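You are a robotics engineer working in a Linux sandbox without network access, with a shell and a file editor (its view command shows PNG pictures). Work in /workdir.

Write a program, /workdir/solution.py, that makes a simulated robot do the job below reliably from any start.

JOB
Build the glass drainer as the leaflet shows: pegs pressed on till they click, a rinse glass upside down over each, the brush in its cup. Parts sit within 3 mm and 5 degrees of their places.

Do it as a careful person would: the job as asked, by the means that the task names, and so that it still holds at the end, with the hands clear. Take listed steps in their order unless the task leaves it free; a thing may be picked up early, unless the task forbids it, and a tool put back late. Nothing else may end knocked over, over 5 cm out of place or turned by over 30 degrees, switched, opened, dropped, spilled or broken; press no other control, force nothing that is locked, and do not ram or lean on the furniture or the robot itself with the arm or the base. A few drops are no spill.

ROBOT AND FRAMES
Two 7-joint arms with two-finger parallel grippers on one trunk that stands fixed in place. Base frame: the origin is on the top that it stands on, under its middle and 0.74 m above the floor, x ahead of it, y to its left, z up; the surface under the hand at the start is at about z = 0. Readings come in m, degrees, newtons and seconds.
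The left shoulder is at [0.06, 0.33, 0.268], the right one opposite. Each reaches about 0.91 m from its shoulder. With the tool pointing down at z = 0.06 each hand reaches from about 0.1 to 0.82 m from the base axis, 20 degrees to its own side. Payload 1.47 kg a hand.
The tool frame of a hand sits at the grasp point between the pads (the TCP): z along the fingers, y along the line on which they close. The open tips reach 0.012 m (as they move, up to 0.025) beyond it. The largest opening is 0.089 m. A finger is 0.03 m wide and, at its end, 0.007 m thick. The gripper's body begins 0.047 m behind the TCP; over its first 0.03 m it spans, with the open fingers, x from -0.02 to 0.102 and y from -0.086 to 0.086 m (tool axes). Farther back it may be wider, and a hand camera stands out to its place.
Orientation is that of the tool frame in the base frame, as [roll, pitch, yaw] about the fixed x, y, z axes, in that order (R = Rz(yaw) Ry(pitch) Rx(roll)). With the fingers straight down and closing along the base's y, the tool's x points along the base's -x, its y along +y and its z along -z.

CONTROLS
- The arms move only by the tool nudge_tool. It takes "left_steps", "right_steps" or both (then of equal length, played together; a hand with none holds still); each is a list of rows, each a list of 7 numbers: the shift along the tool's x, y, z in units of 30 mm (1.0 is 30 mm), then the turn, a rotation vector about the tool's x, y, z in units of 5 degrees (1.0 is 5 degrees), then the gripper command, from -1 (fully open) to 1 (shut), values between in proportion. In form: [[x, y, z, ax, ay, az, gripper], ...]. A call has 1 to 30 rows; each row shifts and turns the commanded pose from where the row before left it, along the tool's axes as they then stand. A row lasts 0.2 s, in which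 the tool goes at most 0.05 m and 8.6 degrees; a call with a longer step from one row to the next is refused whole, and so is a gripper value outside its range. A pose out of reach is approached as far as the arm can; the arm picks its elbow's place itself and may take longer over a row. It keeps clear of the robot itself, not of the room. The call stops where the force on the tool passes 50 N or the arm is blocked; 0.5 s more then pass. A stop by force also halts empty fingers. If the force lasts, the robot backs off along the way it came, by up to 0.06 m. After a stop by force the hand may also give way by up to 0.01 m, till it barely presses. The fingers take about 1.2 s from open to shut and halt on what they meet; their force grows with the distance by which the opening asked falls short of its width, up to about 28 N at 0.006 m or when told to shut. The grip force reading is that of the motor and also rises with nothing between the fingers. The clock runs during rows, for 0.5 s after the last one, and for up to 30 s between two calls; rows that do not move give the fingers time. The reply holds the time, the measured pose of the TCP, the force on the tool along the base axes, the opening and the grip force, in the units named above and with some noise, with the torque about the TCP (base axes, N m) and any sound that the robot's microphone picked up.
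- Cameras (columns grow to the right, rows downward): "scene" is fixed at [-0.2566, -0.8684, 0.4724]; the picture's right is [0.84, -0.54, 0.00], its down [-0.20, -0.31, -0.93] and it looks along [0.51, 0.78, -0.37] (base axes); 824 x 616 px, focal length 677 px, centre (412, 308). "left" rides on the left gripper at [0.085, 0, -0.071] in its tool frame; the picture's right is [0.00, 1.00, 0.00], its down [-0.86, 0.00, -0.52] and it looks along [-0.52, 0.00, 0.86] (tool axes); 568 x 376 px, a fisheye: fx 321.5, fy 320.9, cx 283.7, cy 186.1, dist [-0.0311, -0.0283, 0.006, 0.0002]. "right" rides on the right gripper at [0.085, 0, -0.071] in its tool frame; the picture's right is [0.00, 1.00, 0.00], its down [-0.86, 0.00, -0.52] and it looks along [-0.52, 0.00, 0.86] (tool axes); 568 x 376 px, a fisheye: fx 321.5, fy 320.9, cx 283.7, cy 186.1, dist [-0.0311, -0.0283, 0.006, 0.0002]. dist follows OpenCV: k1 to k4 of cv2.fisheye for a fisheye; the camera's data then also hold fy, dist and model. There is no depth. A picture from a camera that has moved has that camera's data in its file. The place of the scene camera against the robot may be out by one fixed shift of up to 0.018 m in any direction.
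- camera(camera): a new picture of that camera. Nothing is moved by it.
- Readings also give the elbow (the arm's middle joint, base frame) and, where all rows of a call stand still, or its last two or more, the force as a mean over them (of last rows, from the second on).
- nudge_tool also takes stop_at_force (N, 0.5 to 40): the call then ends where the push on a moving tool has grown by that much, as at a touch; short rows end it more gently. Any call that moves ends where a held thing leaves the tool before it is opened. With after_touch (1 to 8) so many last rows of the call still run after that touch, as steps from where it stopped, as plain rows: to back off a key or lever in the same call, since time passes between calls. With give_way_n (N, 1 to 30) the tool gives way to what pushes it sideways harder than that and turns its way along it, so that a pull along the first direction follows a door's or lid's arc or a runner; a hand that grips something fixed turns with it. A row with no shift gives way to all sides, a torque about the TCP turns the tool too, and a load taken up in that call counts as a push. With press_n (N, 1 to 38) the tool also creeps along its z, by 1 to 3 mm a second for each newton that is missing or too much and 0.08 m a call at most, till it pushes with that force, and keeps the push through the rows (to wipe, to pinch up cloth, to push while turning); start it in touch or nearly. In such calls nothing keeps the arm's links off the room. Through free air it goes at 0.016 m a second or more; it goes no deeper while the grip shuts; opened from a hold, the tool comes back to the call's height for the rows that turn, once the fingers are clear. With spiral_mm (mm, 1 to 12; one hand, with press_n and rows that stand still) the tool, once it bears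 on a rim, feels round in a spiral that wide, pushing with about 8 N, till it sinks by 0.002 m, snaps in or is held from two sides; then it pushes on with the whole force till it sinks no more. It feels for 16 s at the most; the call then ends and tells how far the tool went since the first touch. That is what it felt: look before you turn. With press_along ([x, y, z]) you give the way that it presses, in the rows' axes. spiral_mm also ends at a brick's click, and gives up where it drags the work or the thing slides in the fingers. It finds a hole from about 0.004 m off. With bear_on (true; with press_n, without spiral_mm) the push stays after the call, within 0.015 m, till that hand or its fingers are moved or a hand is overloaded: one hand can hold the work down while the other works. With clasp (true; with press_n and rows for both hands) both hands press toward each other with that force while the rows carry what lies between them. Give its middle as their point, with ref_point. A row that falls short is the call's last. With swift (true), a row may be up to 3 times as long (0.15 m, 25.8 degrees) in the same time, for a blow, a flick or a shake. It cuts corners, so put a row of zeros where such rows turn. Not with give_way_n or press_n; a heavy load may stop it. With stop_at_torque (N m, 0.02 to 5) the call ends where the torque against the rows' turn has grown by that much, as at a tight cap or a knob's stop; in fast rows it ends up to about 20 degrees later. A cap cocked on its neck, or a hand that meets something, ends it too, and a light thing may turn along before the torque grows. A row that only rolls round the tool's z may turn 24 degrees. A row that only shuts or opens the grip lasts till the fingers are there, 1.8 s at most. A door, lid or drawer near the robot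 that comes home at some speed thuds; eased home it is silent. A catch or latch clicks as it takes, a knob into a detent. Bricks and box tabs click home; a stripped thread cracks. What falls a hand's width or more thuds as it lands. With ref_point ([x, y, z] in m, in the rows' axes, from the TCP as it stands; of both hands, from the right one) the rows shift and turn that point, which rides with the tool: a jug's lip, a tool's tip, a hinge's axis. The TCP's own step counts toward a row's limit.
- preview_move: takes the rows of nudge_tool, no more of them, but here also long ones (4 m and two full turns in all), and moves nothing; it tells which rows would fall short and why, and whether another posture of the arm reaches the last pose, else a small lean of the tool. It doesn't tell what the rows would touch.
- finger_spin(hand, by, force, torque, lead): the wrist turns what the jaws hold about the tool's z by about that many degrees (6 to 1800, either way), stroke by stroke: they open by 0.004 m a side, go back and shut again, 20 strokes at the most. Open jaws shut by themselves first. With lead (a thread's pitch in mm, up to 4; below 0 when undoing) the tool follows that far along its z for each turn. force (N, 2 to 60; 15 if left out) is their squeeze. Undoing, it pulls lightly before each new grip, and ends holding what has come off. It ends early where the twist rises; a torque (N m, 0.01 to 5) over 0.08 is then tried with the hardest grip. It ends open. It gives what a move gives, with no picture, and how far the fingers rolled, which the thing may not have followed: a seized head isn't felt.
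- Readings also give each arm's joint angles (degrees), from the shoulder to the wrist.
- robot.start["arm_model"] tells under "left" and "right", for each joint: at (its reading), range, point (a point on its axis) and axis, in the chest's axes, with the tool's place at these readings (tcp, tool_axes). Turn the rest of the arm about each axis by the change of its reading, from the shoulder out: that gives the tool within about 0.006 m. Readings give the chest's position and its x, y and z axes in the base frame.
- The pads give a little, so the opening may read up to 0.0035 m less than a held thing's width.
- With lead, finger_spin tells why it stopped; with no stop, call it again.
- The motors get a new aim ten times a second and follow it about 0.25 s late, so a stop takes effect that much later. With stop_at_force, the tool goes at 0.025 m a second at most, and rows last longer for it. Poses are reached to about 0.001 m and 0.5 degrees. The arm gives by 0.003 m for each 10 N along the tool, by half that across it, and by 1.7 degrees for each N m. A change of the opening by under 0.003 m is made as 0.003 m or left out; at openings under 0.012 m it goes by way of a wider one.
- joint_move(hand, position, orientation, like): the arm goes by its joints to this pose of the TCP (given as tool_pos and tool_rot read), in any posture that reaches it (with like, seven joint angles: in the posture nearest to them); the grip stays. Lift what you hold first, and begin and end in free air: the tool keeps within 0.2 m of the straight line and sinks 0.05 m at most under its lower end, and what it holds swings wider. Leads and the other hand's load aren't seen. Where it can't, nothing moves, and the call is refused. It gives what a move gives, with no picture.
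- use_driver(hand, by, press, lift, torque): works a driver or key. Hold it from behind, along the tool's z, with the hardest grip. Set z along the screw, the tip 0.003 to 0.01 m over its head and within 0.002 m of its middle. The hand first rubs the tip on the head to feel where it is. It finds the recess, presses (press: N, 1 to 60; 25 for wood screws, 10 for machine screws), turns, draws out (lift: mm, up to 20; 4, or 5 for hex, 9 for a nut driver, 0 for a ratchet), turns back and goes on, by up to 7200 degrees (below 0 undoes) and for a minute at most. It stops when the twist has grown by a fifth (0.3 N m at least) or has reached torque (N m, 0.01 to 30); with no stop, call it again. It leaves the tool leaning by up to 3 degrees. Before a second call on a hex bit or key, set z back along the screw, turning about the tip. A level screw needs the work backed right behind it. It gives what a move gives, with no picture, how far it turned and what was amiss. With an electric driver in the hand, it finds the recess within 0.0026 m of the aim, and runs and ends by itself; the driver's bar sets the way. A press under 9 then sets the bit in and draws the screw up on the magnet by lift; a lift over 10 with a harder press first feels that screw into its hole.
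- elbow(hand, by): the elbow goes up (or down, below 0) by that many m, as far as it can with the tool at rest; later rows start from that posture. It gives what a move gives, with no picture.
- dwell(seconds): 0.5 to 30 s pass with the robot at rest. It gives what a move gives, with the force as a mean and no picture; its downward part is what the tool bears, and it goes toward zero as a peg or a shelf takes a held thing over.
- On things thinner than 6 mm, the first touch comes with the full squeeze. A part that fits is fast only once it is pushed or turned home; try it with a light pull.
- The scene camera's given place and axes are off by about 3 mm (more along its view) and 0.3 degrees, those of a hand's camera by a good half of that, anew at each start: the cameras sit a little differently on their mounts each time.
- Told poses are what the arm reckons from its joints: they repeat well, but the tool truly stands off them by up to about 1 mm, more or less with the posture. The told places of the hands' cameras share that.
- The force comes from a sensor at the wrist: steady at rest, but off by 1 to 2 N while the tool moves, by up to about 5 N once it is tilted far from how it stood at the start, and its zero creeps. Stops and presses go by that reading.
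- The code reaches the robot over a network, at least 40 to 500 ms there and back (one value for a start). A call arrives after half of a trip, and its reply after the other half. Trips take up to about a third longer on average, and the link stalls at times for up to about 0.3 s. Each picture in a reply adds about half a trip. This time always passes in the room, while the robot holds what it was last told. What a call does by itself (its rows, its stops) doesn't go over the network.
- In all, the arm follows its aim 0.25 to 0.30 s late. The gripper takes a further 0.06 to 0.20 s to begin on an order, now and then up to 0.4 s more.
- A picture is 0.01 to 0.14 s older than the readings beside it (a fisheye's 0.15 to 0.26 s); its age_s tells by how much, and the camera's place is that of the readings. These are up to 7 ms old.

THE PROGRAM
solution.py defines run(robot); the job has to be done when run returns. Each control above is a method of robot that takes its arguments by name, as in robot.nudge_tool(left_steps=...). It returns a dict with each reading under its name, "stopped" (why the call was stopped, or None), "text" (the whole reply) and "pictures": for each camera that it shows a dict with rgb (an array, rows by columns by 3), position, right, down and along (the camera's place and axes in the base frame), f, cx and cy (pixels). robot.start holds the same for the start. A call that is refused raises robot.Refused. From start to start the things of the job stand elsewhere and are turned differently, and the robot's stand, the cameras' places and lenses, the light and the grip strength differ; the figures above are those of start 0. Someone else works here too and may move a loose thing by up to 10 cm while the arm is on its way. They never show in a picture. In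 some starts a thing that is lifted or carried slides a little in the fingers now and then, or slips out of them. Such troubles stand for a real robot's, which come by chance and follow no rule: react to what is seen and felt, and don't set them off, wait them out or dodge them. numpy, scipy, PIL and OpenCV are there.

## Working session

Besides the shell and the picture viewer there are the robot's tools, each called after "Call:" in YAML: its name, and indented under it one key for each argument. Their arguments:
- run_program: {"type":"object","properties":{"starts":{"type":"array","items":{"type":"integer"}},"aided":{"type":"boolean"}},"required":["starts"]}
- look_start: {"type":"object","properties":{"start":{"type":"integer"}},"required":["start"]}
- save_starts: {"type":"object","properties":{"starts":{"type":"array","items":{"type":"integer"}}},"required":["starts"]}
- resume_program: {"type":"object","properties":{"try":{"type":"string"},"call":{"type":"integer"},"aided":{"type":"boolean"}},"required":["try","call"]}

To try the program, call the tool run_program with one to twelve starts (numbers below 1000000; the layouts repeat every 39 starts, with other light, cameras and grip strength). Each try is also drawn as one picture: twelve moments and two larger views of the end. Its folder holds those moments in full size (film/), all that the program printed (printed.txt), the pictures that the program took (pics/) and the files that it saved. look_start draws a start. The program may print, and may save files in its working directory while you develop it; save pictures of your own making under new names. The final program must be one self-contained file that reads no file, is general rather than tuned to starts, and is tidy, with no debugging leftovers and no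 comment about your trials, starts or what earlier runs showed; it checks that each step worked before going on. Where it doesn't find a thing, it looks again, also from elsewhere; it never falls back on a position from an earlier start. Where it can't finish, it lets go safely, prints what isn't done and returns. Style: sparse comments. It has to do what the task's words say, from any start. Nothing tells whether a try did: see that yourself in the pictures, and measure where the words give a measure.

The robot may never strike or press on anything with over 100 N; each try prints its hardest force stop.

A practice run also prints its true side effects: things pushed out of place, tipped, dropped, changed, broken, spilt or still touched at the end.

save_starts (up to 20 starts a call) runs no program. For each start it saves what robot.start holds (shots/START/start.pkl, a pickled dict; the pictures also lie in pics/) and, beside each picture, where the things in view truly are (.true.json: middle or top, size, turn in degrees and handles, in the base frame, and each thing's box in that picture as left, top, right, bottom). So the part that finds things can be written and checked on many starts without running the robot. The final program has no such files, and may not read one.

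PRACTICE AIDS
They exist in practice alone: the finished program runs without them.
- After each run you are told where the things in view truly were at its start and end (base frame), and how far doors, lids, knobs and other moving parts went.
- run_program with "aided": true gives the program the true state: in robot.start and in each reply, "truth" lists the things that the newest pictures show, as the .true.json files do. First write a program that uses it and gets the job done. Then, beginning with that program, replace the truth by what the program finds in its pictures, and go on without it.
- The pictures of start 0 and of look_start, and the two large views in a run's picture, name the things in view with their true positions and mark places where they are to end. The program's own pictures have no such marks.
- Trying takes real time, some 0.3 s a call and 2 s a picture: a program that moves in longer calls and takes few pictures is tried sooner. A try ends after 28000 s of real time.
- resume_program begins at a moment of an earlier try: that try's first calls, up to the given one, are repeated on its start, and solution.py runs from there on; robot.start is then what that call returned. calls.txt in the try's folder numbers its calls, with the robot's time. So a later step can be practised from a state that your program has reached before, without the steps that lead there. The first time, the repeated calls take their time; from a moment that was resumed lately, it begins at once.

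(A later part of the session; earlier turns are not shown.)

```bash
cd /workdir; cat src/55_ways.py src/60_view.py
```

```text
# ---------------------------------------------------------------- ways to get a part to its seat

HOVER = 0.075
UPRIGHT = {"pan": 0, "peg": 0, "glass": 180, "brush": 0}


def symmetries(kind, rest):
    if kind == "pan":
        return turn(2, np.array([0, 180]))
    return turn(2, np.arange(0, 360, 15) if rest in (0, 180) else np.zeros(1))


def load_balls(kind, G):
    """Balls of a part in the tool's frame, where G is the tool's pose in the part's."""
    return move_balls(inv(G)[None], BALLS[kind])[0]


def release_opening(width):
    return min(width + 0.014, FULL_OPENING)


class Way:
    """Who takes a part and how, and what follows: a seat, a hand-over and a seat, or a stop on the bench."""

    def __init__(self, thing, hand, grip, pick, cost, seat=None, second=None, stop=None):
        self.thing, self.hand, self.grip, self.pick, self.cost = thing, hand, grip, pick, cost
        self.seat, self.second, self.stop = seat, second, stop


class Planner:
    def __init__(self, world):
        self.world = world

    def under(self, kind, T):
        """What a part at this pose covers so closely that the fingers need not keep off it."""
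        if kind == "pan":
            return self.world.all("base") if T[2, 3] > 0.01 else []
        return [peg for peg in self.world.all("peg") if kind == "glass" and norm((peg.T - T)[:2, 3]) < 0.012]

    def picks(self, thing, hand, grip, skip=(), near=None, count=1):
        T = thing.T @ symmetries(thing.kind, thing.rest) @ grip.T
        back = HOVER * unit(Z - T[:, :3, 2] * (thing.kind != "pan"))
        space = Space(self.world, hand, grip.opening, skip=(thing, *self.under(thing.kind, thing.T), *skip))
        return reaches(space, T, back, near=near, count=count)

    def placings(self, thing, hand, G, width, seat, skip=(), near=None, count=1):
        T = self.world.base.T @ SEATS[thing.kind][seat] @ symmetries(thing.kind, 0) @ G
        under = self.under(thing.kind, self.world.base.T @ SEATS[thing.kind][seat])
        space = Space(self.world, hand, release_opening(width), skip=(thing, *under, *skip))
        return reaches(space, T, (0.085 if thing.kind == "glass" else 0.06) * Z, near=near, count=count)

    def meetings(self, thing, giver, G, width, grip, skip=(), count=1):
        """Pairs of reaches at which the other hand can take a part from the giver with this grip."""
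        taker, n, rng = other(giver), 1200, np.random.default_rng(0)
        place = rng.uniform((0.2, -0.2, 0.14), (0.48, 0.2, 0.3), (n, 3))
        yaw = heading(SHOULDER[giver] - SHOULDER[taker]) + rng.uniform(-60, 60, n)
        taking = pose(place) @ turn(2, yaw) @ turn(1, rng.uniform(45, 135, n)) @ turn(2, rng.uniform(0, 360, n))
        opening = release_opening(width)
        rolls = [turn(2, heading(G[:3, 1]) - heading(grip.T[:3, 1]) + a) @ grip.T for a in (90, -90)]
        rolls = [S for S in rolls if min(
            ball_gaps(move_balls(G[None], hand_balls(a)), move_balls(S[None], hand_balls(b))).min()
            for a, b in ((width, grip.opening), (width, grip.width), (opening, grip.width))) > 0.004]
        if not rolls:
            return []
        giving = taking @ inv(np.array(rolls)[np.arange(n) % len(rolls)]) @ G
        cost = 4 * place[:, 2] + 1.0 * (1 - abs(giving[:, 2, 1])) * (1 - giving[:, 2, 2] ** 2)
        for hand, T in ((giver, giving), (taker, taking)):
            index, q = postures(hand, T, 8.0, 15)
            least = np.full(n, np.inf)
            np.minimum.at(least, index, strain(q) + 9 * ~untried(self.world, hand, q))
            cost += least
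        skip, found = (thing, *skip), []
        for i in np.argsort(cost)[:120]:
            if not np.isfinite(cost[i]) or len(found) >= count:
                break
            space = Space(self.world, giver, opening, skip=skip)
            for give in reaches(space, giving[i:i + 1], -0.06 * giving[i, :3, 2]):
                arm = link_balls(giver, link_poses(giver, np.array([give.q, give.q_hover]))).reshape(-1, 4)
                space = Space(self.world, taker, grip.opening, skip=skip, neighbour=arm)
                loaded = Space(self.world, giver, width, load_balls(thing.kind, G), skip)
                for take in reaches(space, taking[i:i + 1], -0.07 * taking[i, :3, 2]):
                    if min(space.room(take.q[None])[0], loaded.room(give.q[None])[0]) > TRAVEL_ROOM:
                        found.append((give, take))
        return found

    def stops(self, thing, hand, G, width, rest, skip=(), near=None, count=4):
        """Ways to set a held part down on a free spot in this rest: (reach, pose of the part)."""
        kind, skip = thing.kind, (thing, *skip)
        spots, room = self.world.spots(skip)
        span = np.array([norm(spots - SHOULDER[h][:2], axis=1) for h in (hand, other(hand))])
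        weight = {"glass": 1.0, "pan": 0.5}.get(kind, 0.15)
        cost = 40 * np.maximum(0, 0.12 - room) + 10 * np.maximum(0, abs(span[0] - 0.45) - 0.13)
        cost += 10 * weight * np.maximum(0, abs(span[1] - 0.45) - 0.13)
        cost += 20 * np.maximum(0, 0.2 - spots[:, 0])
        cost[room < (0.13 if kind == "pan" else 0.07)] = np.inf
        space = Space(self.world, hand, release_opening(width), skip=skip)
        found = []
        for _ in range(10):
            k = int(np.argmin(cost))
            if not np.isfinite(cost[k]) or len(found) >= count:
                break
            final = resting(kind, rest, spots[k])
            if rest in (0, 180):
                final = final @ turn(2, -heading(G[:3, 1]) + 90)
            poses, costs = [], []
            slant = (0, 10, 18) if kind == "peg" and rest == 0 and lean(G @ DOWN) > 40 else (0,)
            for s, yaw in itertools.product(slant, range(0, 360, 15)):
                pivot = pose([*spots[k], 0])
                T = pivot @ turn(2, yaw) @ inv(pivot) @ final
                T = T @ spin(rad(s) * unit(np.cross(-G[:3, 2], Z))) if s else T
                poses.append(pose(-lowest(kind, T) * Z) @ T)
                costs.append(s / 12)
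            for reach in reaches(space, np.array(poses) @ G, 0.06 * Z, np.array(costs), near):
                reach.cost += cost[k]
                P = poses[reach.index]
                found.append((reach, resting(kind, rest, spots[k], heading(P[:3, 1]) - 90)))
            cost[norm(spots - spots[k], axis=1) < 0.09] = np.inf
        return sorted(found, key=lambda f: f[0].cost)

    def takings(self, thing, skip):
        found = []
        for hand in HANDS:
            mine = []
            for grip in sorted(GRIPS[thing.kind, thing.rest], key=lambda g: g.cost):
                if len(mine) >= 4 and thing.rest in (0, 180):
                    break
                mine += [Way(thing, hand, grip, r, r.cost + grip.cost) for r in self.picks(thing, hand, grip, skip)]
            found += mine
        return sorted(found, key=lambda way: way.cost)

    def finish(self, thing, takings, seat, skip):
        """The best way to the seat that needs no stop."""
        kind, found = thing.kind, []
        if thing.rest == UPRIGHT[kind]:
            for way in takings:
                if not found or way.cost + way.grip.cost < min(w.cost for w in found):
                    for put in self.placings(thing, way.hand, way.grip.T, way.grip.width, seat, skip):
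                        cost = way.cost + put.cost + way.grip.cost
                        found.append(Way(thing, way.hand, way.grip, way.pick, cost, seat))
        elif kind in ("glass", "brush"):
            for hand in HANDS:
                mine = [way for way in takings if way.hand == hand]
                puts = [(put.cost + 2 * grip.cost, grip) for grip in GRIPS[kind, UPRIGHT[kind]] if mine
                        for put in self.placings(thing, other(hand), grip.T, grip.width, seat, skip)]
                pairs = [(way.cost + cost, way, grip) for way in mine for cost, grip in puts]
                for cost, way, grip in sorted(pairs, key=lambda p: p[0])[:3]:
                    if self.meetings(thing, hand, way.grip.T, way.grip.width, grip, skip):
                        found.append(Way(thing, hand, way.grip, way.pick, cost, seat, grip))
                        break
        return min(found, key=lambda way: way.cost, default=None)

    def way(self, thing, seat, stops, skip=()):
        """The best way to the seat with this many stops on the bench, or None."""
        takings = self.takings(thing, skip)
        if not stops:
            return self.finish(thing, takings, seat, skip)
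        stand = thing.kind == "peg" and thing.rest != 0 and stops == 1
        found = []
        for way in takings[:8 if stand else 3]:
            if found and way.cost > min(w.cost for w in found) - 1:
                break
            rest = 0 if stand else thing.rest
            for put, T in self.stops(thing, way.hand, way.grip.T, way.grip.width, rest, skip, count=2 if stand else 4):
                after = self.way(Thing(thing.kind, T), seat, stops - 1, (thing, *skip))
                if after:
                    cost = way.cost + put.cost + after.cost
                    found.append(Way(thing, way.hand, way.grip, way.pick, cost, stop=(put, T)))
                    break
        return min(found, key=lambda way: way.cost, default=None)

    def any_way(self, things, seat, skip=(), least=0):
        for stops in range(least, 3):
            ways = [way for way in (self.way(thing, seat, stops, skip) for thing in things) if way]
            if ways:
                return min(ways, key=lambda way: way.cost)
        return None

    def choose(self, kind, seat):
        """The best way to fill a seat; where other parts hem in all that could, a way to move one of those aside."""
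        loose = [thing for thing in self.world.things if thing.seat is None and thing.kind in SEATS]
        wanted = [thing for thing in loose if thing.kind == kind]
        place = Thing(kind, self.world.base.T @ SEATS[kind][seat]).middle
        wanted = [thing for thing in wanted if norm(thing.middle - place) < 0.03] or wanted
        way = self.any_way(wanted, seat)
        pairs = [(norm(a.middle - b.middle), a, b) for a in wanted for b in loose if a is not b]
        for distance, thing, neighbour in sorted(pairs, key=lambda pair: pair[0]):
            if not way and distance < 0.2 and self.any_way([thing], seat, (neighbour,)):
                way = self.any_way([neighbour], 0, least=1)
        return way


# ---------------------------------------------------------------- pictures

MOUNT = pose([0.08507, 0, -0.0705]) @ turn(2, 90) @ turn(0, -31.15)
RING = np.stack([np.cos(np.arange(16) * np.pi / 8), np.sin(np.arange(16) * np.pi / 8)], 1)


def sample(image, uv, outside=0.0):
    """The image's values at any array of pixel positions."""
    flat = np.clip(uv.reshape(-1, 2), -9, 9000).astype(np.float32)
    rows = np.resize(flat, (len(flat) // 1000 + 1, 1000, 2))
    out = cv2.remap(image, rows, None, cv2.INTER_LINEAR, borderValue=outside)
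    return out.reshape(-1, *image.shape[2:])[:len(flat)].reshape(uv.shape[:-1] + image.shape[2:])


def disc(size):
    return cv2.getStructuringElement(cv2.MORPH_ELLIPSE, (size, size))


def soft(x):
    return np.clip(x + 0.5, 0, 1)


class Camera:
    """A hand camera: its lens, how it sits off its told place, and the chroma in which it shows the bench."""

    def __init__(self, picture):
        self.focal, self.centre = np.array([picture["f"], picture["fy"]]), np.array([picture["cx"], picture["cy"]])
        self.bend = [*picture["dist"][::-1], 1]
        self.error, self.tones = np.eye(4), []
        rows, columns = np.shape(picture["rgb"])[:2]
        flat = (np.dstack(np.meshgrid(np.arange(columns), np.arange(rows))) - self.centre) / self.focal
        angles = np.linspace(0, 1.35, 200)
        angle = np.interp(norm(flat, axis=2), angles * np.polyval(self.bend, angles ** 2), angles)
        self.rays = np.dstack([unit(flat) * np.sin(angle)[..., None], np.cos(angle)]).astype(np.float32)

    def project(self, p):
        r = np.hypot(p[..., 0], p[..., 1]) + 1e-12
        angle = np.minimum(np.arctan2(r, p[..., 2]), 1.35)
        return p[..., :2] * (angle * np.polyval(self.bend, angle ** 2) / r)[..., None] * self.focal + self.centre

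    def tone(self, chroma):
        brown = chroma[(chroma > (0.26, 0.35)).all(1) & (chroma < (0.7, 0.9)).all(1)]
        if len(brown) > 0.04 * len(chroma):
            self.tones.append(np.median(brown, 0))
        return np.median(self.tones or [(0.34, 0.51)], 0).astype(np.float32)


class View:
    """A hand camera's picture as maps of the kit's colours, with the robot's own body masked out."""

    def __init__(self, camera, picture, opening, balls):
        axes = Rotation.from_matrix(np.array([picture[k] for k in ("right", "down", "along")]).T)
        self.camera, self.told = camera, pose(picture["position"], axes.as_matrix())
        self.rgb = cv2.GaussianBlur(np.asarray(picture["rgb"], np.float32), (0, 0), 0.7)
        log = np.log(cv2.GaussianBlur(self.rgb, (0, 0), 1.0) + 3)
        self.light, self.free = log[..., 1], np.ones(log.shape[:2], np.float32)
        self.free[:2] = self.free[-12:] = self.free[:, :2] = self.free[:, -2:] = 0
        self.mask(balls)
        self.mask(move_balls(self.told[None] @ inv(MOUNT), hand_balls(opening)[len(PALM):] + (0, 0, 0, 0.002))[0])
        chroma = log[..., :2] - log[..., 1:]
        red, yellow = np.moveaxis(chroma - camera.tone(chroma[self.free > 0][::7]), 2, 0)
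        # Shade and glare on the bench move its chroma along a line; green is the way off that line.
        green = 0.35 * yellow - red
        solid, vivid = soft((green - 0.075) / 0.08), soft((green + 0.25 * yellow - 0.16) / 0.05)
        teal = soft((-yellow - 0.22) / 0.15) * soft((green - 0.35) / 0.15)
        tan = soft((green - 0.025) / 0.04) * soft((yellow - 0.04) / 0.1) * soft((0.14 - green) / 0.06)
        pale = solid * soft((0.23 - green) / 0.06)
        self.colours = {"solid": solid, "pale": pale, "cream": pale * soft((yellow + 0.3) / 0.08),
                        "green": vivid * (1 - teal), "teal": teal, "tan": tan}

    @property
    def T(self):
        return self.told @ self.camera.error

    @property
    def eye(self):
        return self.T[:3, 3]

    def project(self, points):
        T = self.T
        return self.camera.project((points - T[:3, 3]) @ T[:3, :3])

    def mask(self, balls):
        for centre, radius in zip(apply(inv(self.T), balls[:, :3]), balls[:, 3]):
            if norm(centre) > 1.05 * radius and unit(centre)[2] > 0.1:
                across = swing(Z, centre)[:3, :2].T * np.tan(np.arcsin(radius / norm(centre)))
                outline = self.camera.project(unit(centre) + RING @ across)
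                cv2.fillPoly(self.free, [np.round(outline).astype(np.int32)], 0.0)

    def shows(self, points):
        """Whether the points are in the picture and clear of the robot."""
        return sample(self.free, self.project(points)) > 0.99

    def edges(self, uv, normals, colour, bare, reach):
        """How far along each normal a thing ends, in pixels, and how plainly (0 to 1); bare: maybe against the bench."""
        t, n = np.arange(-reach - 6, reach + 7), np.arange(len(uv))
        at = uv[:, None] + t[:, None] * normals[:, None]
        own, solid, free, rgb = (sample(m, at) for m in (self.colours[colour], self.colours["solid"], self.free, self.rgb))
        t, free = t[3:-3], free[:, :-6] * free[:, 6:] * (abs(t[3:-3]) <= reach)
        if colour == "tan":
            change = np.log(rgb[:, 1:-5] + 3) - np.log(rgb[:, 5:-1] + 3)
            sharp = norm(change - 0.7 * change.mean(2, keepdims=True), axis=2) / 0.1
            step = np.minimum(sharp, 1) * free
        else:
            own = np.where((bare & (solid.min(1) < 0.3))[:, None], solid, own)
            step, sharp = np.clip(own[:, :-6] - own[:, 6:], 0, 1) * free, 0.3 + own[:, 2:-4] - own[:, 4:-2]
        best = np.argmax(step * sharp / (1 + (t / (1.5 * reach)) ** 2), 1)
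        contrast = rgb[n, best] - rgb[n, best + 6]
        slope = np.maximum(0, ((rgb[:, 2:-4] - rgb[:, 4:-2]) * contrast[:, None]).sum(2))
        weight = slope ** 3 * (abs(t - t[best, None]) <= 3) + 1e-6 * (t == t[best, None])
        return weight @ t / weight.sum(1) + 0.25, step[n, best]


# ---------------------------------------------------------------- the bench and what stands on it

CELL = 0.01
CELLS = np.dstack(np.meshgrid(np.arange(-0.9, 1.3, CELL), np.arange(-1.3, 1.3, CELL), [0.0])).reshape(260, -1, 3)
CLUTTER_HEIGHT = 0.28


def cell_of(points):
    return (points[..., :2] - CELLS[0, 0, :2]) / CELL


def hull_of(points):
    mask = np.zeros(CELLS.shape[:2], np.uint8)
    cv2.fillConvexPoly(mask, cv2.convexHull(np.round(cell_of(points)).astype(np.int32)), 1)
    return mask


def depth_in(mask):
    return cv2.distanceTransform(mask.astype(np.uint8), cv2.DIST_L2, 5) * np.float32(CELL)


class World:
    """The things found so far. The arms stay over the bench seen, and high over whatever else hides it."""

    def __init__(self, balls):
        self.things, self.refused = [], []
        self.wood, self.clear, self.looks = np.zeros((3, *CELLS.shape[:2]))
        self.known = np.zeros(CELLS.shape[:2], bool)
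        self.span = np.min([norm(CELLS - SHOULDER[hand] * (1, 1, 0), axis=2) for hand in HANDS], 0)
        stood = balls[:, None, :2] + (balls[:, None, 3:] + 0.02) * RING
        self.stood = np.concatenate([stood.reshape(-1, 2), CELLS[self.span < 0.2, :2]])
        self.update()

    def all(self, kind):
        return [thing for thing in self.things if thing.kind == kind]

    @property
    def base(self):
        return self.all("base")[0]

    @property
    def assembly(self):
        return self.all("base") + [thing for thing in self.things if thing.seat is not None]

    def open_seats(self):
        filled = [(thing.kind, thing.seat) for thing in self.things]
        return [(kind, seat) for kind in SEATS for seat in range(KIT[kind])[::-1] if (kind, seat) not in filled]

    def absorb(self, view):
        span = norm(CELLS - view.eye, axis=2)
        shown = view.shows(CELLS) & (span < 2.6 * view.eye[2])
        wood = shown & (sample(view.colours["solid"], view.project(CELLS)) < 0.2)
        _, labels, stats, _ = cv2.connectedComponentsWithStats(wood.astype(np.uint8), connectivity=4)
        worth = np.clip((0.95 - span) / 0.3, 0.1, 1)
        wood = worth * (wood & (stats[labels, cv2.CC_STAT_AREA] > 120))
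        self.wood += wood
        self.clear += wood
        self.looks += worth * shown

    def backs(self, eye, rays):
        """Whether the rays end on the bench."""
        ends = eye + rays * (eye[2] / np.maximum(-rays[..., 2:], 1e-3))
        return sample(self.bench_depth, cell_of(ends)) > 0.015

    def update(self):
        outline = np.concatenate([CELLS[self.wood > 0, :2], CELLS[self.span < 0.06, :2]])
        bench, open_side = hull_of(outline), []
        for leaflet in self.all("leaflet"):
            open_side = [CELLS[self.span < 0.2, :2] - 0.25 * leaflet.T[:2, 1]]
        room = hull_of(np.concatenate([outline, self.stood, *open_side]))
        self.covered = Solids(FIXTURES + self.things).distance(CELLS + 0.003 * Z) < 0.025
        self.known |= self.covered
        clutter = (self.wood == 0) & ~self.known & (self.span > 0.17)
        clutter = cv2.morphologyEx((clutter & (room > 0)).astype(np.uint8), cv2.MORPH_OPEN, disc(7))
        self.bench_depth, self.room_depth, self.clutter_gap = depth_in(bench), depth_in(room), depth_in(1 - clutter)

    def beyond(self, points):
        """Distance from the points to the walls and to things that are not of the kit."""
        cells = cell_of(points)
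        over = np.hypot(sample(self.clutter_gap, cells), np.maximum(points[..., 2] - CLUTTER_HEIGHT, 0))
        return np.minimum(sample(self.room_depth, cells), over)

    def inside(self, points):
        return sample(self.bench_depth, cell_of(points)) - 0.02

    def spots(self, skip):
        """Places on the bench, and the free room round each."""
        points = CELLS[::2, ::2][self.bench_depth[::2, ::2] > 0.09] + 0.01 * Z
        room = Solids(FIXTURES + [t for t in self.things if t not in skip]).distance(points)
        return points[:, :2], np.minimum(room, self.beyond(points))

    def unexplored(self):
        """How much each cell needs another look."""
        inside = self.bench_depth > 0
        edge = ~inside & (depth_in(~inside) < 0.15)
        need = inside * ~self.covered * np.maximum(0, 1 - self.clear) + edge * np.maximum(0, 1 - 2 * self.looks)
        return need * (self.span < 0.85)
```

```bash
cd /workdir; cat src/65_body.py src/75_sight.py
```

```text
# ---------------------------------------------------------------- moving the arms

FOLDED = rad([[0, -40, 0, 40, 0, 80, 0], [0, -15, 0, 60, 0, 75, 0], [0, -20, 0, 95, 0, 110, 0]])
COMPASS = unit(np.array([way for way in itertools.product((-1, 0, 1), (-1, 0, 1), (0, 1)) if any(way)]))


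class Mishap(Exception):
    pass


class Hold:
    """A part in the fingers: the tool's pose in the part's frame, and the width held."""

    def __init__(self, thing, G, width):
        self.thing, self.G, self.width = thing, G, width


class Body:
    def __init__(self, robot):
        self.robot, self.reply = robot, robot.start
        self.asked = dict.fromkeys(HANDS, FULL_OPENING)
        self.holds, self.exits = dict.fromkeys(HANDS), dict.fromkeys(HANDS)
        self.aims = {hand: self.joints(hand) for hand in HANDS}
        self.snaps, self.loss = 0, None
        self.cameras = {hand: Camera(robot.start["pictures"][hand]) for hand in HANDS}
        self.world = World(np.concatenate([self.balls(hand) for hand in HANDS]))
        self.rng = np.random.default_rng(0)

    def pose(self, hand):
        axes = Rotation.from_euler("xyz", self.reply[f"{hand}_tool_rot"], degrees=True)
        return pose(self.reply[f"{hand}_tool_pos"], axes.as_matrix())

    def joints(self, hand):
        return from_reading(hand, self.reply[f"{hand}_joint angles"])

    def opening(self, hand):
        return self.reply[f"{hand}_gripper_width"]

    def load(self, hand):
        hold = self.holds[hand]
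        return load_balls(hold.thing.kind, hold.G) if hold else np.zeros((0, 4))

    def balls(self, hand, q=None):
        q = self.joints(hand)[None] if q is None else q
        return body_balls(hand, q, np.concatenate([hand_balls(self.opening(hand)), self.load(hand)])).reshape(-1, 4)

    def space(self, hand, alone=False):
        neighbour = None if alone else self.balls(other(hand))
        return Space(self.world, hand, self.opening(hand), self.load(hand), neighbour=neighbour)

    def command(self, control, **arguments):
        """Calls a control, counts the clicks heard and checks the holds; returns why it stopped short, if it did."""
        try:
            self.reply = control(**arguments)
        except self.robot.Refused:
            return "refused"
        self.snaps += any("snap" in row or "click" in row for row in self.reply["text"].splitlines() if "heard" in row)
        for hand, hold in self.holds.items():
            if hold and self.opening(hand) < hold.width - 0.009:
                self.holds[hand], self.loss = None, self.pose(hand)[:3, 3]
                raise Mishap(f"the {hold.thing.kind} slipped from the {hand} hand")
        return self.reply["stopped"]

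    def fail(self, hand, what):
        self.world.refused.append((hand, self.aims[hand]))
        self.rest()
        raise Mishap(f"the {hand} arm {what}")

    def nudge(self, hand, steps, **options):
        grip = float(np.clip(1 - 2 * self.asked[hand] / FULL_OPENING, -1, 1))
        rows = [[*map(float, S[:3, 3] / 0.03), *map(float, deg(rotvec(S)) / 5), grip] for S in steps]
        return self.command(self.robot.nudge_tool, **{f"{hand}_steps": rows}, **options)

    def fingers(self, hand, opening):
        if opening != self.asked[hand]:
            self.asked[hand] = opening
            self.nudge(hand, [np.eye(4)])

    def rest(self, seconds=0.5):
        self.command(self.robot.dwell, seconds=seconds)

    def slide(self, hand, *goals, pace=0.025, **options):
        """Straight moves of the tool; returns why they stopped short, if they did."""
        poses = [self.pose(hand)]
        for goal in goals:
            distance, angle = gap(poses[-1], goal)
            count = int(np.clip(np.ceil(max(distance / pace, angle / 6)), 1, 30 // len(goals)))
            poses += [between(poses[-1], goal, (i + 1) / count) for i in range(count)]
        return self.nudge(hand, [inv(a) @ b for a, b in zip(poses, poses[1:])], **options)

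    def move(self, hand, *goals, **options):
        if self.slide(hand, *goals, **options) or gap(self.pose(hand), goals[-1])[0] > 0.008:
            self.fail(hand, "stopped short")

    def withdraw(self, hand):
        """Takes the hand back out to where it came in from."""
        if self.exits[hand] is not None:
            self.move(hand, between(self.pose(hand), self.exits[hand], 0.15), self.exits[hand])
            self.exits[hand] = None

    def ease_out(self, hand):
        """Shifts a tool that has too little room to swing, without turning it."""
        space, q, T = self.space(hand), self.joints(hand), self.pose(hand)
        least, best = space.room(q[None])[0], None
        if least > 0.018:
            return
        at, clear, score = np.tile(q, (len(COMPASS), 1)), np.ones(len(COMPASS), bool), least
        for distance in np.arange(0.015, 0.16, 0.015):
            goals = pose(distance * COMPASS) @ T
            at, reached = follow(hand, at, goals)
            room = space.room(at)
            clear &= reached & within_limits(at, 4) & (room > least - 0.002)
            scores = np.where(clear, np.minimum(room, 0.035) - 0.05 * distance, -1)
            if scores.max() > score:
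                score, best = scores.max(), goals[scores.argmax()]
        if best is not None:
            self.slide(hand, best, stop_at_force=8)

    def swing_to(self, hand, q):
        """A short move by the joints, or else by the tool along the same way; returns whether it got there."""
        T = tool_pose(hand, q)
        angles = Rotation.from_matrix(T[:3, :3]).as_euler("xyz", degrees=True)
        stopped = self.command(self.robot.joint_move, hand=hand, position=T[:3, 3].tolist(),
                               orientation=angles.tolist(), like=to_reading(hand, q).tolist())
        if stopped == "refused":
            stopped = self.slide(hand, *tool_pose(hand, np.linspace(self.joints(hand), q, 4)[1:]))
        return not stopped and norm(self.balls(hand) - self.balls(hand, q[None]), axis=1).max() < 0.05

    def walk(self, hand, path):
        for goal in path:
            for q in legs(self.joints(hand), goal):
                before = self.joints(hand)
                if not self.swing_to(hand, q):
                    self.swing_to(hand, before)
                    self.fail(hand, "did not get where it was sent")

    def route(self, hand, goal, alone=False):
        return route(self.space(hand, alone), self.joints(hand), goal, self.rng)

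    def clear(self, hand, postures, room):
        return ball_gaps(self.balls(hand, np.array(postures)), self.balls(other(hand))).min() > room

    def travel(self, hand, goal, *then):
        """Goes to a posture through free air; the other arm gives way, also for the postures that follow."""
        self.aims[hand] = (goal, *then)[-1]
        self.ease_out(hand)
        path = self.route(hand, goal, alone=True)
        if path:
            swept = np.concatenate([line(a, b)[::3] for a, b in zip([self.joints(hand), *path], path)] + [[goal, *then]])
            if not self.clear(hand, swept, 0.04):
                if not self.holds[other(hand)]:
                    self.park(other(hand), self.balls(hand, swept), self.balls(hand, np.array([goal, *then])))
                path = self.route(hand, goal) if self.clear(hand, [goal], 0.01) else None
        if not path:
            self.fail(hand, "finds no free way")
        self.walk(hand, path)

    def park(self, hand, swept, needed):
        """Folds an arm away from the balls that the other arm will sweep and needs."""
        self.ease_out(hand)
        now = self.joints(hand)
        q = np.array([(j, *shape[1:6], now[6]) for shape in FOLDED for j in rad(np.arange(-160, 161, 10))])
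        room = self.space(hand).room(q)
        balls = self.balls(hand, q).reshape(len(q), -1, 4)[:, 3:-22]
        apart = np.array([(ball_gaps(b, swept).min(), ball_gaps(b, needed).min()) for b in balls])
        cost = 0.25 * effort(q, now) + 30 * np.maximum(0, 0.05 - room)
        cost += (4 * np.maximum(0, 0.2 - apart) + 100 * np.maximum(0, 0.055 - apart)) @ (0.5, 1)
        for i in np.argsort(cost):
            path = room[i] > TRAVEL_ROOM and untried(self.world, hand, q[i:i + 1])[0] and self.route(hand, q[i])
            if path:
                self.aims[hand] = q[i]
                return self.walk(hand, path)

    def picture(self, hand):
        self.rest()
        return self.robot.camera(camera=hand)["pictures"][hand]

    def view(self, hand, picture, mask_load=True):
        links = link_poses(hand, self.joints(hand)[None])
        balls = [link_balls(hand, links)[0], self.balls(other(hand)), FIXTURE_BALLS]
        balls += [move_balls(links[:, 6], self.load(hand) + (0, 0, 0, 0.003))[0]] * mask_load
        return View(self.cameras[hand], picture, self.opening(hand), np.concatenate(balls))


# ---------------------------------------------------------------- looking

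VANTAGES = np.array([turn(2, bearing) @ turn(0, slant) @ DOWN @ turn(2, roll)
                     for slant in (8, 25, 42) for bearing in range(0, 360, 30) for roll in range(0, 360, 45)])
WIDE = (24, 14, 8, 4, 3)
OFF_PLACE = 0.0027


class Sight:
    def __init__(self, body):
        self.body, self.world, self.finder = body, body.world, Finder(body.world)

    def missing(self):
        kinds = [thing.kind for thing in self.world.things]
        return [kind for kind, count in KIT.items() if kinds.count(kind) < count]

    def touched(self):
        self.finder.views = []

    def snap(self, hand, picture=None):
        view = self.body.view(hand, picture or self.body.picture(hand))
        self.finder.digest(view)
        return view

    def look(self, target, distance, hands=HANDS, unlike=()):
        """A picture of the target from the easiest place that differs from the given views, or None."""
        body, found = self.body, []
        cameras = np.concatenate([pose(target) @ VANTAGES @ pose(-distance * s * Z) @ turn(0, -6) for s in (1, 1.35)])
        T, eyes = cameras @ inv(MOUNT), cameras[:, :3, 3]
        costs = 2 * (1 + T[:, 2, 2]) + 0.5 * (np.arange(len(T)) >= len(VANTAGES)) + 15 * np.maximum(0, 0.15 - T[:, 0, 3])
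        for view in unlike:
            costs += 4 * np.exp(30 * (unit(eyes - target) @ unit(view.eye - target) - 1))
        tall = Solids(FIXTURES + self.world.all("leaflet"))
        costs += 6 * (tall.distance(np.linspace(target + 0.02 * Z, eyes, 14)[1:]).min(0) < 0.015)
        for hand in hands:
            space = body.space(hand, alone=True)
            found += [(r.cost, hand, r) for r in reaches(space, T, 0 * Z, costs, body.joints(hand), 2)]
        for _, hand, reach in sorted(found, key=lambda f: f[0]):
            try:
                body.travel(hand, reach.q)
            except Mishap:
                continue
            return self.snap(hand)
        return None

    def explore(self, near=None):
        """Looks again and again where the bench is least known, and yields after each picture."""
        world, tried = self.world, np.zeros(CELLS.shape[:2])
        weight = 1 if near is None else 1 + 6 * np.exp(-norm((CELLS - near)[..., :2], axis=2) / 0.15)
        for _ in range(24):
            need = world.unexplored() * 0.4 ** tried
            coarse, fine = (cv2.GaussianBlur(need, (0, 0), sigma) for sigma in (8, 3))
            need = coarse * weight * (coarse > 0.14)
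            if not need.any() and self.missing():
                need = fine * weight * (fine > 0.1)
            if not need.any():
                return
            target = CELLS.reshape(-1, 3)[need.argmax()]
            tried += norm(CELLS - target, axis=2) < (0.17 if coarse.max() > 0.14 else 0.1)
            if self.look(target, 0.46, unlike=[view for view in self.finder.views if view.shows(target)]):
                yield

    def begin(self):
        body = self.body
        for hand in HANDS:
            self.snap(hand, body.robot.start["pictures"][hand])
        for hand in HANDS:
            T = body.pose(hand)
            body.slide(hand, pose(max(0.0, 0.36 - T[2, 3]) * Z) @ T)
            self.snap(hand)
        self.finder.calibrate()
        for _ in self.explore():
            self.finder.calibrate()
        views = []
        for hand in HANDS:
            for base in self.world.all("base"):
                views += filter(None, [self.look(base.middle, 0.24, [hand], views)])
                self.finder.calibrate()

    def search(self, near=None):
        """Looks over the bench afresh until nothing is missing, first near the given place."""
        self.touched()
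        self.world.clear[:] = 0
        for _ in self.explore(near):
            if not self.missing():
                break

    def confirm(self, hand, thing):
        self.snap(hand)
        if self.finder.evidences.get(thing, 0) < 0 or thing not in self.world.things:
            raise Mishap(f"the {thing.kind} is not where it was")

    def check_hold(self, hand):
        """Sees how the part sits in the fingers now; returns the view of all else."""
        body, hold, picture = self.body, self.body.holds[hand], self.body.picture(hand)
        view, tool, thing = body.view(hand, picture, mask_load=False), body.pose(hand), hold.thing
        best, seen = 0.5, hold.G
        for reaches in ((6, 4, 3), WIDE):
            thing.T = tool @ inv(hold.G)
            fit([Group([thing], tool, IN_HAND)], [view], self.world.things, reaches)
            match = agreement([view], [thing], self.world.things) or 0
            if match > best:
                best, seen = match + 0.1, inv(thing.T) @ tool
        # A small shift is as likely the camera's error as a slide.
        shift = norm(load_balls(thing.kind, seen) - body.load(hand), axis=1).max()
        hold.G = inv(between(inv(hold.G), inv(seen), np.interp(shift, (0.002, 0.004), (0.5, 1))))
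        return body.view(hand, picture)

    def fit_assembly(self, views, play, reaches):
        """Fits the base with all that is on it, last by what has no play on it; returns the agreement."""
        assembly, things = self.world.assembly, self.world.things
        firm = [thing for thing in assembly if thing.kind in ("base", "peg")]
        fit([Group(assembly, play=play)], views, things, reaches)
        fit([Group(assembly, play=ON_BENCH / 10, guides=firm)], views, things, (4, 3, 3))
        return agreement(views, assembly, things)

    def check_base(self, view):
        """Refines the base's place by a view from above a seat."""
        for play, reaches in ((ON_BENCH / (20, 20, 1, 1, 1, 50), (4, 3)), (ON_BENCH, WIDE)):
            match = self.fit_assembly([view], play, reaches)
            if match is None or match > 0.5:
                return
        raise Mishap("the base is not where it was")

    def check_parts(self, views):
        """Strikes out what is not on the base. A glass off its place and a part that fell onto a seat count as loose."""
        world, things = self.world, self.world.things

        def fills(part):
            return [filled for shown, filled in (filling(view, part, things) for view in views) if shown > 0.35]

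        def found(part):
            fit([Group([part], play=ON_BENCH / 2)], views, things)
            return (agreement(views, [part], things) or 0) > 0.6 and min(fills(part), default=0) > 0.6

        for kind, seat in world.open_seats():
            part = Thing(kind, pose(PEG_TRAVEL * (kind == "peg") * Z) @ world.base.T @ SEATS[kind][seat])
            if kind in self.missing() and all(norm(t.middle - part.middle) > 0.03 for t in world.all(kind)) and found(part):
                things.append(part)
        for part in world.assembly[1:]:
            seated = part.T
            if len(fills(part)) > 1 and max(fills(part)) < 0.25:
                things.remove(part)
            elif part.kind == "glass" and found(part) and gap(part.T, seated)[0] > OFF_PLACE:
                part.seat = None
            else:
                part.T = seated

    def inspect(self, near=None):
        """Finds the base anew in close views and checks what is on it."""
        world = self.world
        self.touched()
        for _ in range(3):
            views = []
            for _ in range(2):
                for base in world.all("base"):
                    target = base.middle if near is None else (base.middle + near.middle) / 2
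                    views += filter(None, [self.look(target, 0.25, unlike=views)])
            if not world.all("base"):
                break
            if views and (self.fit_assembly(views, ON_BENCH, WIDE) or 0) > 0.5:
                return self.check_parts(views)
            view = self.look(world.base.middle, 0.4)
            if view and world.all("base"):
                self.finder.relocate(view, world.assembly)
        raise Mishap("the base is not where it was")
```

```bash
cd /workdir; cat src/70_fit.py
```

```text
# ---------------------------------------------------------------- fitting shapes to pictures

ON_BENCH = np.array([0.02, 0.02, 0, 0, 0, 0.3])
IN_HAND = np.array([0.004, 0.0002, 0.003, 0.003, 0.06, 0.003])
CAMERA_PLAY = np.array([0.0012, 0.0012, 0.0015, 0.002, 0.002, 0.002])


def meet(things, eye, rays, skip=None):
    """For each ray: at what multiple of it the things are first met, and in which colour."""
    at, colour = np.full(len(rays), np.inf), np.full(len(rays), "", "U5")
    for thing in things:
        local, turned = apply(inv(thing.T), eye), rays @ thing.T[:3, :3]
        for piece in SHAPES[thing.kind]:
            if not piece.hole and (thing, piece) != skip:
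                new = piece.met(local, turned)
                colour[new < at], at = piece.colour, np.minimum(at, new)
    return at, colour


class Outline:
    """The points of a thing's outline that a view can show, and how far off the picture has them."""

    def __init__(self, view, thing, others, reach=3):
        self.view, self.whole, eye, rows = view, 0, view.eye, []
        local = apply(inv(thing.T), eye)
        for piece in SHAPES[thing.kind]:
            if piece.hole and thing.seat is not None:
                continue
            points, out = piece.outline(local, 0.014 * norm(local - piece.centre))
            points, out = apply(thing.T, points), out @ thing.T[:3, :3].T
            rays = points - eye + out * 0.009 * norm(points - eye, axis=1)[:, None]
            needed = not piece.hole and piece.colour != "tan"
            keep = np.isinf(meet([thing] * (not piece.hole), eye, rays, (thing, piece))[0])
            self.whole += needed * keep.sum()
            keep &= view.shows(points) & view.shows(eye + rays)
            if keep.any():
                points, out, rays = points[keep], out[keep], rays[keep]
                at, colour = meet([t for t in others if t is not thing], eye, rays)
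                uv = view.project(points)
                normals = (view.project(points + 1e-4 * out) - uv) / 1e-4
                offset, strength = view.edges(uv, unit(normals), piece.colour, np.isinf(at), reach)
                in_pan = (colour == "teal") & (thing.seat is not None)
                keep = ((at > 1) | in_pan) & (colour != piece.colour)
                columns = points, out, norm(normals, axis=1), offset, strength, needed & np.isinf(at)
                rows.append(np.column_stack(columns)[keep])
        rows = np.concatenate(rows or [np.zeros((0, 10))])
        self.points, self.out = rows[:, :3], rows[:, 3:6]
        self.scale, self.offset, self.strength, self.bare = rows[:, 6:].T
        self.matched = (self.strength > 0.4) / (1 + (self.offset / (1.2 + 0.0012 * self.scale)) ** 2)

    def slopes(self, frame):
        """Pixels that each point moves outward for each shift along and turn about the frame's axes."""
        out = self.out @ frame[:3, :3]
        return np.hstack([out, np.cross(apply(inv(frame), self.points), out)]) * self.scale[:, None]


class Group:
    """Things that move as one, by about this much along and about a frame's axes; the guides' outlines count."""

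    def __init__(self, things, frame=None, play=ON_BENCH, guides=None):
        self.things, self.frame, self.play, self.guides = things, frame, play, guides or things
        if frame is None:
            self.frame, self.play = pose(things[0].middle), play * (1, 1, 1, 1, 1, things[0].has_heading)


def screw(values):
    return pose(values[:3]) @ spin(values[3:])


def fit(groups, views, others, reaches=(10, 6, 4, 3), cameras=()):
    """Moves the groups, and the given cameras on their mounts, until the outlines lie on the pictures' edges."""
    play = np.array([group.play for group in groups] + [CAMERA_PLAY] * len(cameras))
    total = np.zeros(play.shape)
    for i, camera in enumerate(cameras, len(groups)):
        total[i] = np.concatenate([camera.error[:3, 3], rotvec(camera.error)]) / CAMERA_PLAY
    total = total.ravel()
    for reach in reaches:
        rows, offsets, weights, spreads = [np.zeros((0, play.size))], [], [], []
        for (i, group), view in itertools.product(enumerate(groups), views):
            for thing in group.guides:
                outline = Outline(view, thing, others, reach)
                row = np.zeros((len(outline.points), *play.shape))
                row[:, i] = outline.slopes(group.frame)
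                if view.camera in cameras:
                    row[:, len(groups) + cameras.index(view.camera)] = -outline.slopes(view.T)
                rows.append((row * play).reshape(-1, play.size))
                offsets += list(outline.offset)
                weights += list(outline.strength * (outline.strength > 0.3))
                spreads += list(np.hypot(0.8, 0.0005 * outline.scale))
        J, offsets, weights, spreads = np.concatenate(rows), np.array(offsets), np.array(weights), np.array(spreads)
        step = np.zeros(play.size)
        for width in (reach, reach / 2, 1.5, 1.5, 1.5):
            w = 0.2 * weights / spreads ** 2 / (1 + ((offsets - J @ step) / (max(width, 1.5) * spreads)) ** 2) ** 2
            step = np.linalg.solve(J.T * w @ J + np.eye(play.size), J.T * w @ offsets - total)
        total += step
        moves = [screw(values) for values in step.reshape(-1, 6) * play]
        for group, move in zip(groups, moves):
            for thing in group.things:
                thing.T = group.frame @ move @ inv(group.frame) @ thing.T
        for camera, move in zip(cameras, moves[len(groups):]):
            camera.error = camera.error @ move


def filling(view, thing, others):
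    """The share of a thing's body that a view can show, and the share of that which has its colour."""
    colour = SHAPES[thing.kind][0].colour
    pieces = [piece for piece in SHAPES[thing.kind] if not piece.hole and piece.colour == colour]
    points = apply(thing.T, np.concatenate([piece.inner for piece in pieces]))
    shown = view.shows(points)
    shown[shown] = meet([t for t in others if t is not thing], view.eye, points[shown] - view.eye)[0] > 1
    own = sample(view.colours[colour], view.project(points))
    return shown.mean(), (own * shown).sum() / max(shown.sum(), 1)


def agreement(views, things, others):
    """The share of the things' outlines that lies on the pictures' edges; None where too little shows."""
    matched = np.concatenate([Outline(view, thing, others).matched for view in views for thing in things])
    return matched.mean() if len(matched) >= 25 else None


# ---------------------------------------------------------------- finding things

KINDS = {"teal": ["pan"], "cream": ["base"], "green": ["glass"], "pale": ["peg", "brush"]}
GIRTH = {"pan": (0.012, 0.06), "base": (0.025, 0.075), "peg": (0.008, 0.028), "brush": (0.009, 0.028), "glass": (0.012, 0.045)}
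FAR = 0.8


def plane_poses(guesses):
    return pose(guesses * (1, 1, 0)) @ turn(2, guesses[:, 2])


class Finder:
    """Keeps the world's list of things in line with the pictures."""

    def __init__(self, world):
        self.world, self.views, self.rng = world, [], np.random.default_rng(0)
        self.evidences = {}

    def evidence(self, view, thing):
        """How much of a thing's outline a view bears out (0 to 1); below 0 where it speaks against the thing."""
        things, eye = self.world.things, view.eye
        shown, filled = filling(view, thing, things)
        if not shown or norm(thing.middle - eye) > FAR:
            return 0.0
        if shown > 0.35 and filled < 0.4:
            return -1.0
        outline = Outline(view, thing, things)
        due = (outline.bare > 0) & self.world.backs(eye, outline.points - eye)
        share, matched = due.sum() / max(outline.whole, 1), outline.matched[due].sum() / max(due.sum(), 1)
        return share * matched if matched > 0.6 and filled > 0.65 else -0.5 * (share > 0.35)

    def support(self, thing):
        return sum(max(0, self.evidence(v, thing)) * min(1, 0.4 / norm(thing.middle - v.eye)) ** 2 for v in self.views)

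    def search(self, score, guesses, spread):
        """The place and heading (x, y, degrees) that scores best, from the guesses on."""
        for shrink in (0.25, 0.1, 0.04):
            best = guesses[np.argsort(score(plane_poses(guesses)))[-25:]]
            guesses = np.repeat(best, 16, 0) + self.rng.normal(size=(400, 3)) * (spread, spread, 60) * shrink
        return plane_poses(guesses)[np.argmax(score(plane_poses(guesses)))]

    def guess(self, view, maps, kind, rest, ray):
        """The thing that best covers the colour met along the ray."""
        T, pieces = resting(kind, rest), [piece for piece in SHAPES[kind] if not piece.hole]
        centre, spread = apply(T, pieces[0].centre), 0.7 * pieces[0].radius
        T = pose(-centre * (1, 1, 0)) @ T

        def score(poses):
            points = [apply(T, piece.inner) @ poses[:, :3, :3].swapaxes(1, 2) + poses[:, None, :3, 3] for piece in pieces]
            return sum(piece.radius * sample(maps[piece.colour], view.project(p), 0.6).mean(1)
                       for piece, p in zip(pieces, points))

        seed = view.eye + ray * (centre[2] - view.eye[2]) / ray[2]
        return Thing(kind, self.search(score, seed + self.rng.uniform(-1, 1, (1500, 3)) * (spread, spread, 180), spread) @ T)

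    def relocate(self, view, things):
        """Searches a view for things that were shifted as one."""
        centre = things[0].middle * (1, 1, 0)
        points = np.concatenate([apply(t.T, piece.inner) for t in things for piece in SHAPES[t.kind] if not piece.hole])
        colours = meet(things, view.eye, points - view.eye)[1]

        def score(poses):
            uv = view.project((points - centre) @ poses[:, :3, :3].swapaxes(1, 2) + poses[:, None, :3, 3])
            return sum(sample(view.colours[colour], uv[:, colours == colour], 0.4).sum(1) for colour in set(colours))

        shift = self.search(score, centre + self.rng.uniform(-1, 1, (3000, 3)) * (0.13, 0.13, 45), 0.06) @ pose(-centre)
        for thing in things:
            thing.T = shift @ thing.T

    def admit(self, view, guesses):
        """Adds the guess that the pictures bear out best, if any is good enough; it displaces what it overlaps."""
        things, found = self.world.things, []
        for thing in guesses:
            least = 0.1 if thing.kind in ("leaflet", "base", "pan") else 0.4
            fit([Group([thing])], [view], things)
            if self.evidence(view, thing) > least:
                fit([Group([thing])], self.views, things, (8, 4, 3))
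                support = self.support(thing) * (1.0 if thing.rest == RESTS[thing.kind][0] else 0.88)
                if support > 0.35 and self.evidence(view, thing) > least:
                    found.append((support, thing))
        if not found:
            return None
        thing = max(found, key=lambda f: f[0])[1]
        things[:] = [t for t in things if t.seat is not None or Solids([thing]).distance(t.middle) > 0] + [thing]
        return thing

    def orient(self, base):
        """Turns the base about if the dark cup is at its other end."""
        spots = lathe((BASE_TOP + 0.006, 0.01), x=CUP_X)
        ends = np.array([apply(base.T, spots), apply(base.T @ turn(2, 180), spots)])
        lights = [sample(v.light, v.project(ends)).mean(1) for v in self.views if v.shows(ends).all()]
        if sum(cup - far for cup, far in lights) > 0:
            base.T = base.T @ turn(2, 180)
        return bool(lights)

    def find_leaflet(self, view):
        world = self.world
        foot = np.array([(x, y, 0, 1) for x in np.linspace(-0.195, 0.195, 9) for y in (-0.08, 0, 0.08)]).T
        front = np.array([(x, -0.115, 0, 1) for x in np.linspace(-0.2, 0.2, 9)]).T
        sides = np.array([(x, y, 0, 1) for x in (-0.23, 0.23) for y in (-0.085, -0.05, 0, 0.06)]).T
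        wood = cv2.blur((world.wood > 0).astype(np.float32), (2, 2))

        def score(poses):
            under, before, beside = (sample(wood, cell_of((poses @ p).swapaxes(1, 2))).mean(1) for p in (foot, front, sides))
            return before + beside - 4 * under

        cells = CELLS[(world.wood == 0) & (depth_in(world.bench_depth == 0) < 0.05) & (depth_in(world.wood == 0) > 0.05)]
        if len(cells):
            guesses = self.rng.choice(cells, 12000) + self.rng.uniform(-180, 180, (12000, 1)) * Z
            T = self.search(score, guesses, 0.06)
            if score(T[None])[0] > 0.9:
                self.admit(view, [Thing("leaflet", T), Thing("leaflet", T @ turn(2, 180))])

    def discover(self, view):
        """Explains the coloured patches on the bench that no known thing accounts for."""
        eye, rays = view.eye, view.camera.rays @ view.T[:3, :3].T
        span = (eye[2] - 0.02) / np.maximum(-rays[..., 2], 1e-3)
        fresh = (view.free > 0) & (span < FAR) & self.world.backs(eye, rays)

        def strike(things):
            coarse = rays[::3, ::3]
            hit = np.isfinite(meet(things, eye, coarse.reshape(-1, 3))[0]).reshape(coarse.shape[:2])
            hit = np.kron(hit, np.ones((3, 3), np.uint8))[:fresh.shape[0], :fresh.shape[1]]
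            fresh[cv2.dilate(hit, disc(7)) > 0] = False

        strike(self.world.things)
        for colour, kinds in KINDS.items():
            tried = np.zeros(fresh.shape, np.uint8)
            for _ in range(8):
                patch = (fresh & (view.colours[colour] > 0.5)).astype(np.uint8)
                depth = cv2.distanceTransform(cv2.morphologyEx(patch, cv2.MORPH_CLOSE, disc(5)), cv2.DIST_L2, 5)
                peaks = (depth >= cv2.dilate(depth, disc(9))) & (depth > 3.5) & (tried == 0)
                girth = depth * peaks * span / view.camera.focal[0]
                row, column = np.unravel_index(girth.argmax(), girth.shape)
                if girth[row, column] < 0.008:
                    break
                cv2.circle(tried, (int(column), int(row)), int(2 * depth[row, column]), 1, -1)
                maps = {name: np.where(fresh, image, np.maximum(0.6 * view.colours["solid"], 0.6 - view.free))
                        for name, image in view.colours.items()}
                wanted = [kind for kind in kinds if GIRTH[kind][0] < girth[row, column] < GIRTH[kind][1]
                          and not (kind in ("base", "pan") and self.world.all(kind))]
                guesses = [self.guess(view, maps, kind, rest, rays[row, column]) for kind in wanted for rest in RESTS[kind]]
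                thing = self.admit(view, guesses)
                if thing:
                    strike([thing])

    def recheck(self, view, thing):
        """Refits a known thing to a view where that is close or finds it shifted; returns the evidence."""
        before, distance = thing.T, norm(thing.middle - view.eye)
        if distance > FAR or filling(view, thing, self.world.things)[0] < 0.15:
            return 0.0
        held = self.evidence(view, thing)
        fit([Group([thing])], [view], self.world.things)
        evidence = self.evidence(view, thing)
        if evidence < 0.3 or distance > 0.25 and evidence < held + 0.25:
            thing.T, evidence = before, held
        return evidence

    def flip(self, glass):
        """Turns a standing glass over if the pictures speak for that."""
        before, held = glass.T, self.support(glass)
        glass.T = resting("glass", 180 - glass.rest, glass.middle)
        fit([Group([glass])], self.views, self.world.things, (6, 4, 3))
        if self.support(glass) < held * (1.2 if glass.rest else 1.0):
            glass.T = before

    def digest(self, view):
        world = self.world
        self.views.append(view)
        world.absorb(view)
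        world.update()
        built = world.assembly if len(world.assembly) > 1 else []
        self.evidences = {thing: self.recheck(view, thing) for thing in world.things if thing not in built}
        doubted = {thing: evidence for thing, evidence in self.evidences.items() if evidence < 0}
        world.things = [thing for thing in world.things if thing not in doubted]
        if not world.all("leaflet"):
            self.find_leaflet(view)
        self.discover(view)
        for thing, evidence in doubted.items():
            if evidence > -1 and all(norm(thing.middle - t.middle) > 2 * SHAPES[t.kind][0].radius for t in world.all(thing.kind)):
                world.things.append(thing)
        for glass in world.all("glass"):
            if self.evidences.get(glass) and glass.rest in (0, 180) and glass.middle[2] < 0.04:
                self.flip(glass)
        for base in [] if built else world.all("base"):
            self.orient(base)
        world.update()

    def calibrate(self):
        """Fits all things and the cameras' places on their mounts to the pictures of a scene at rest."""
        cameras = list(dict.fromkeys(view.camera for view in self.views))
        fit([Group([thing]) for thing in self.world.things], self.views, self.world.things, (8, 4, 3), cameras)
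```

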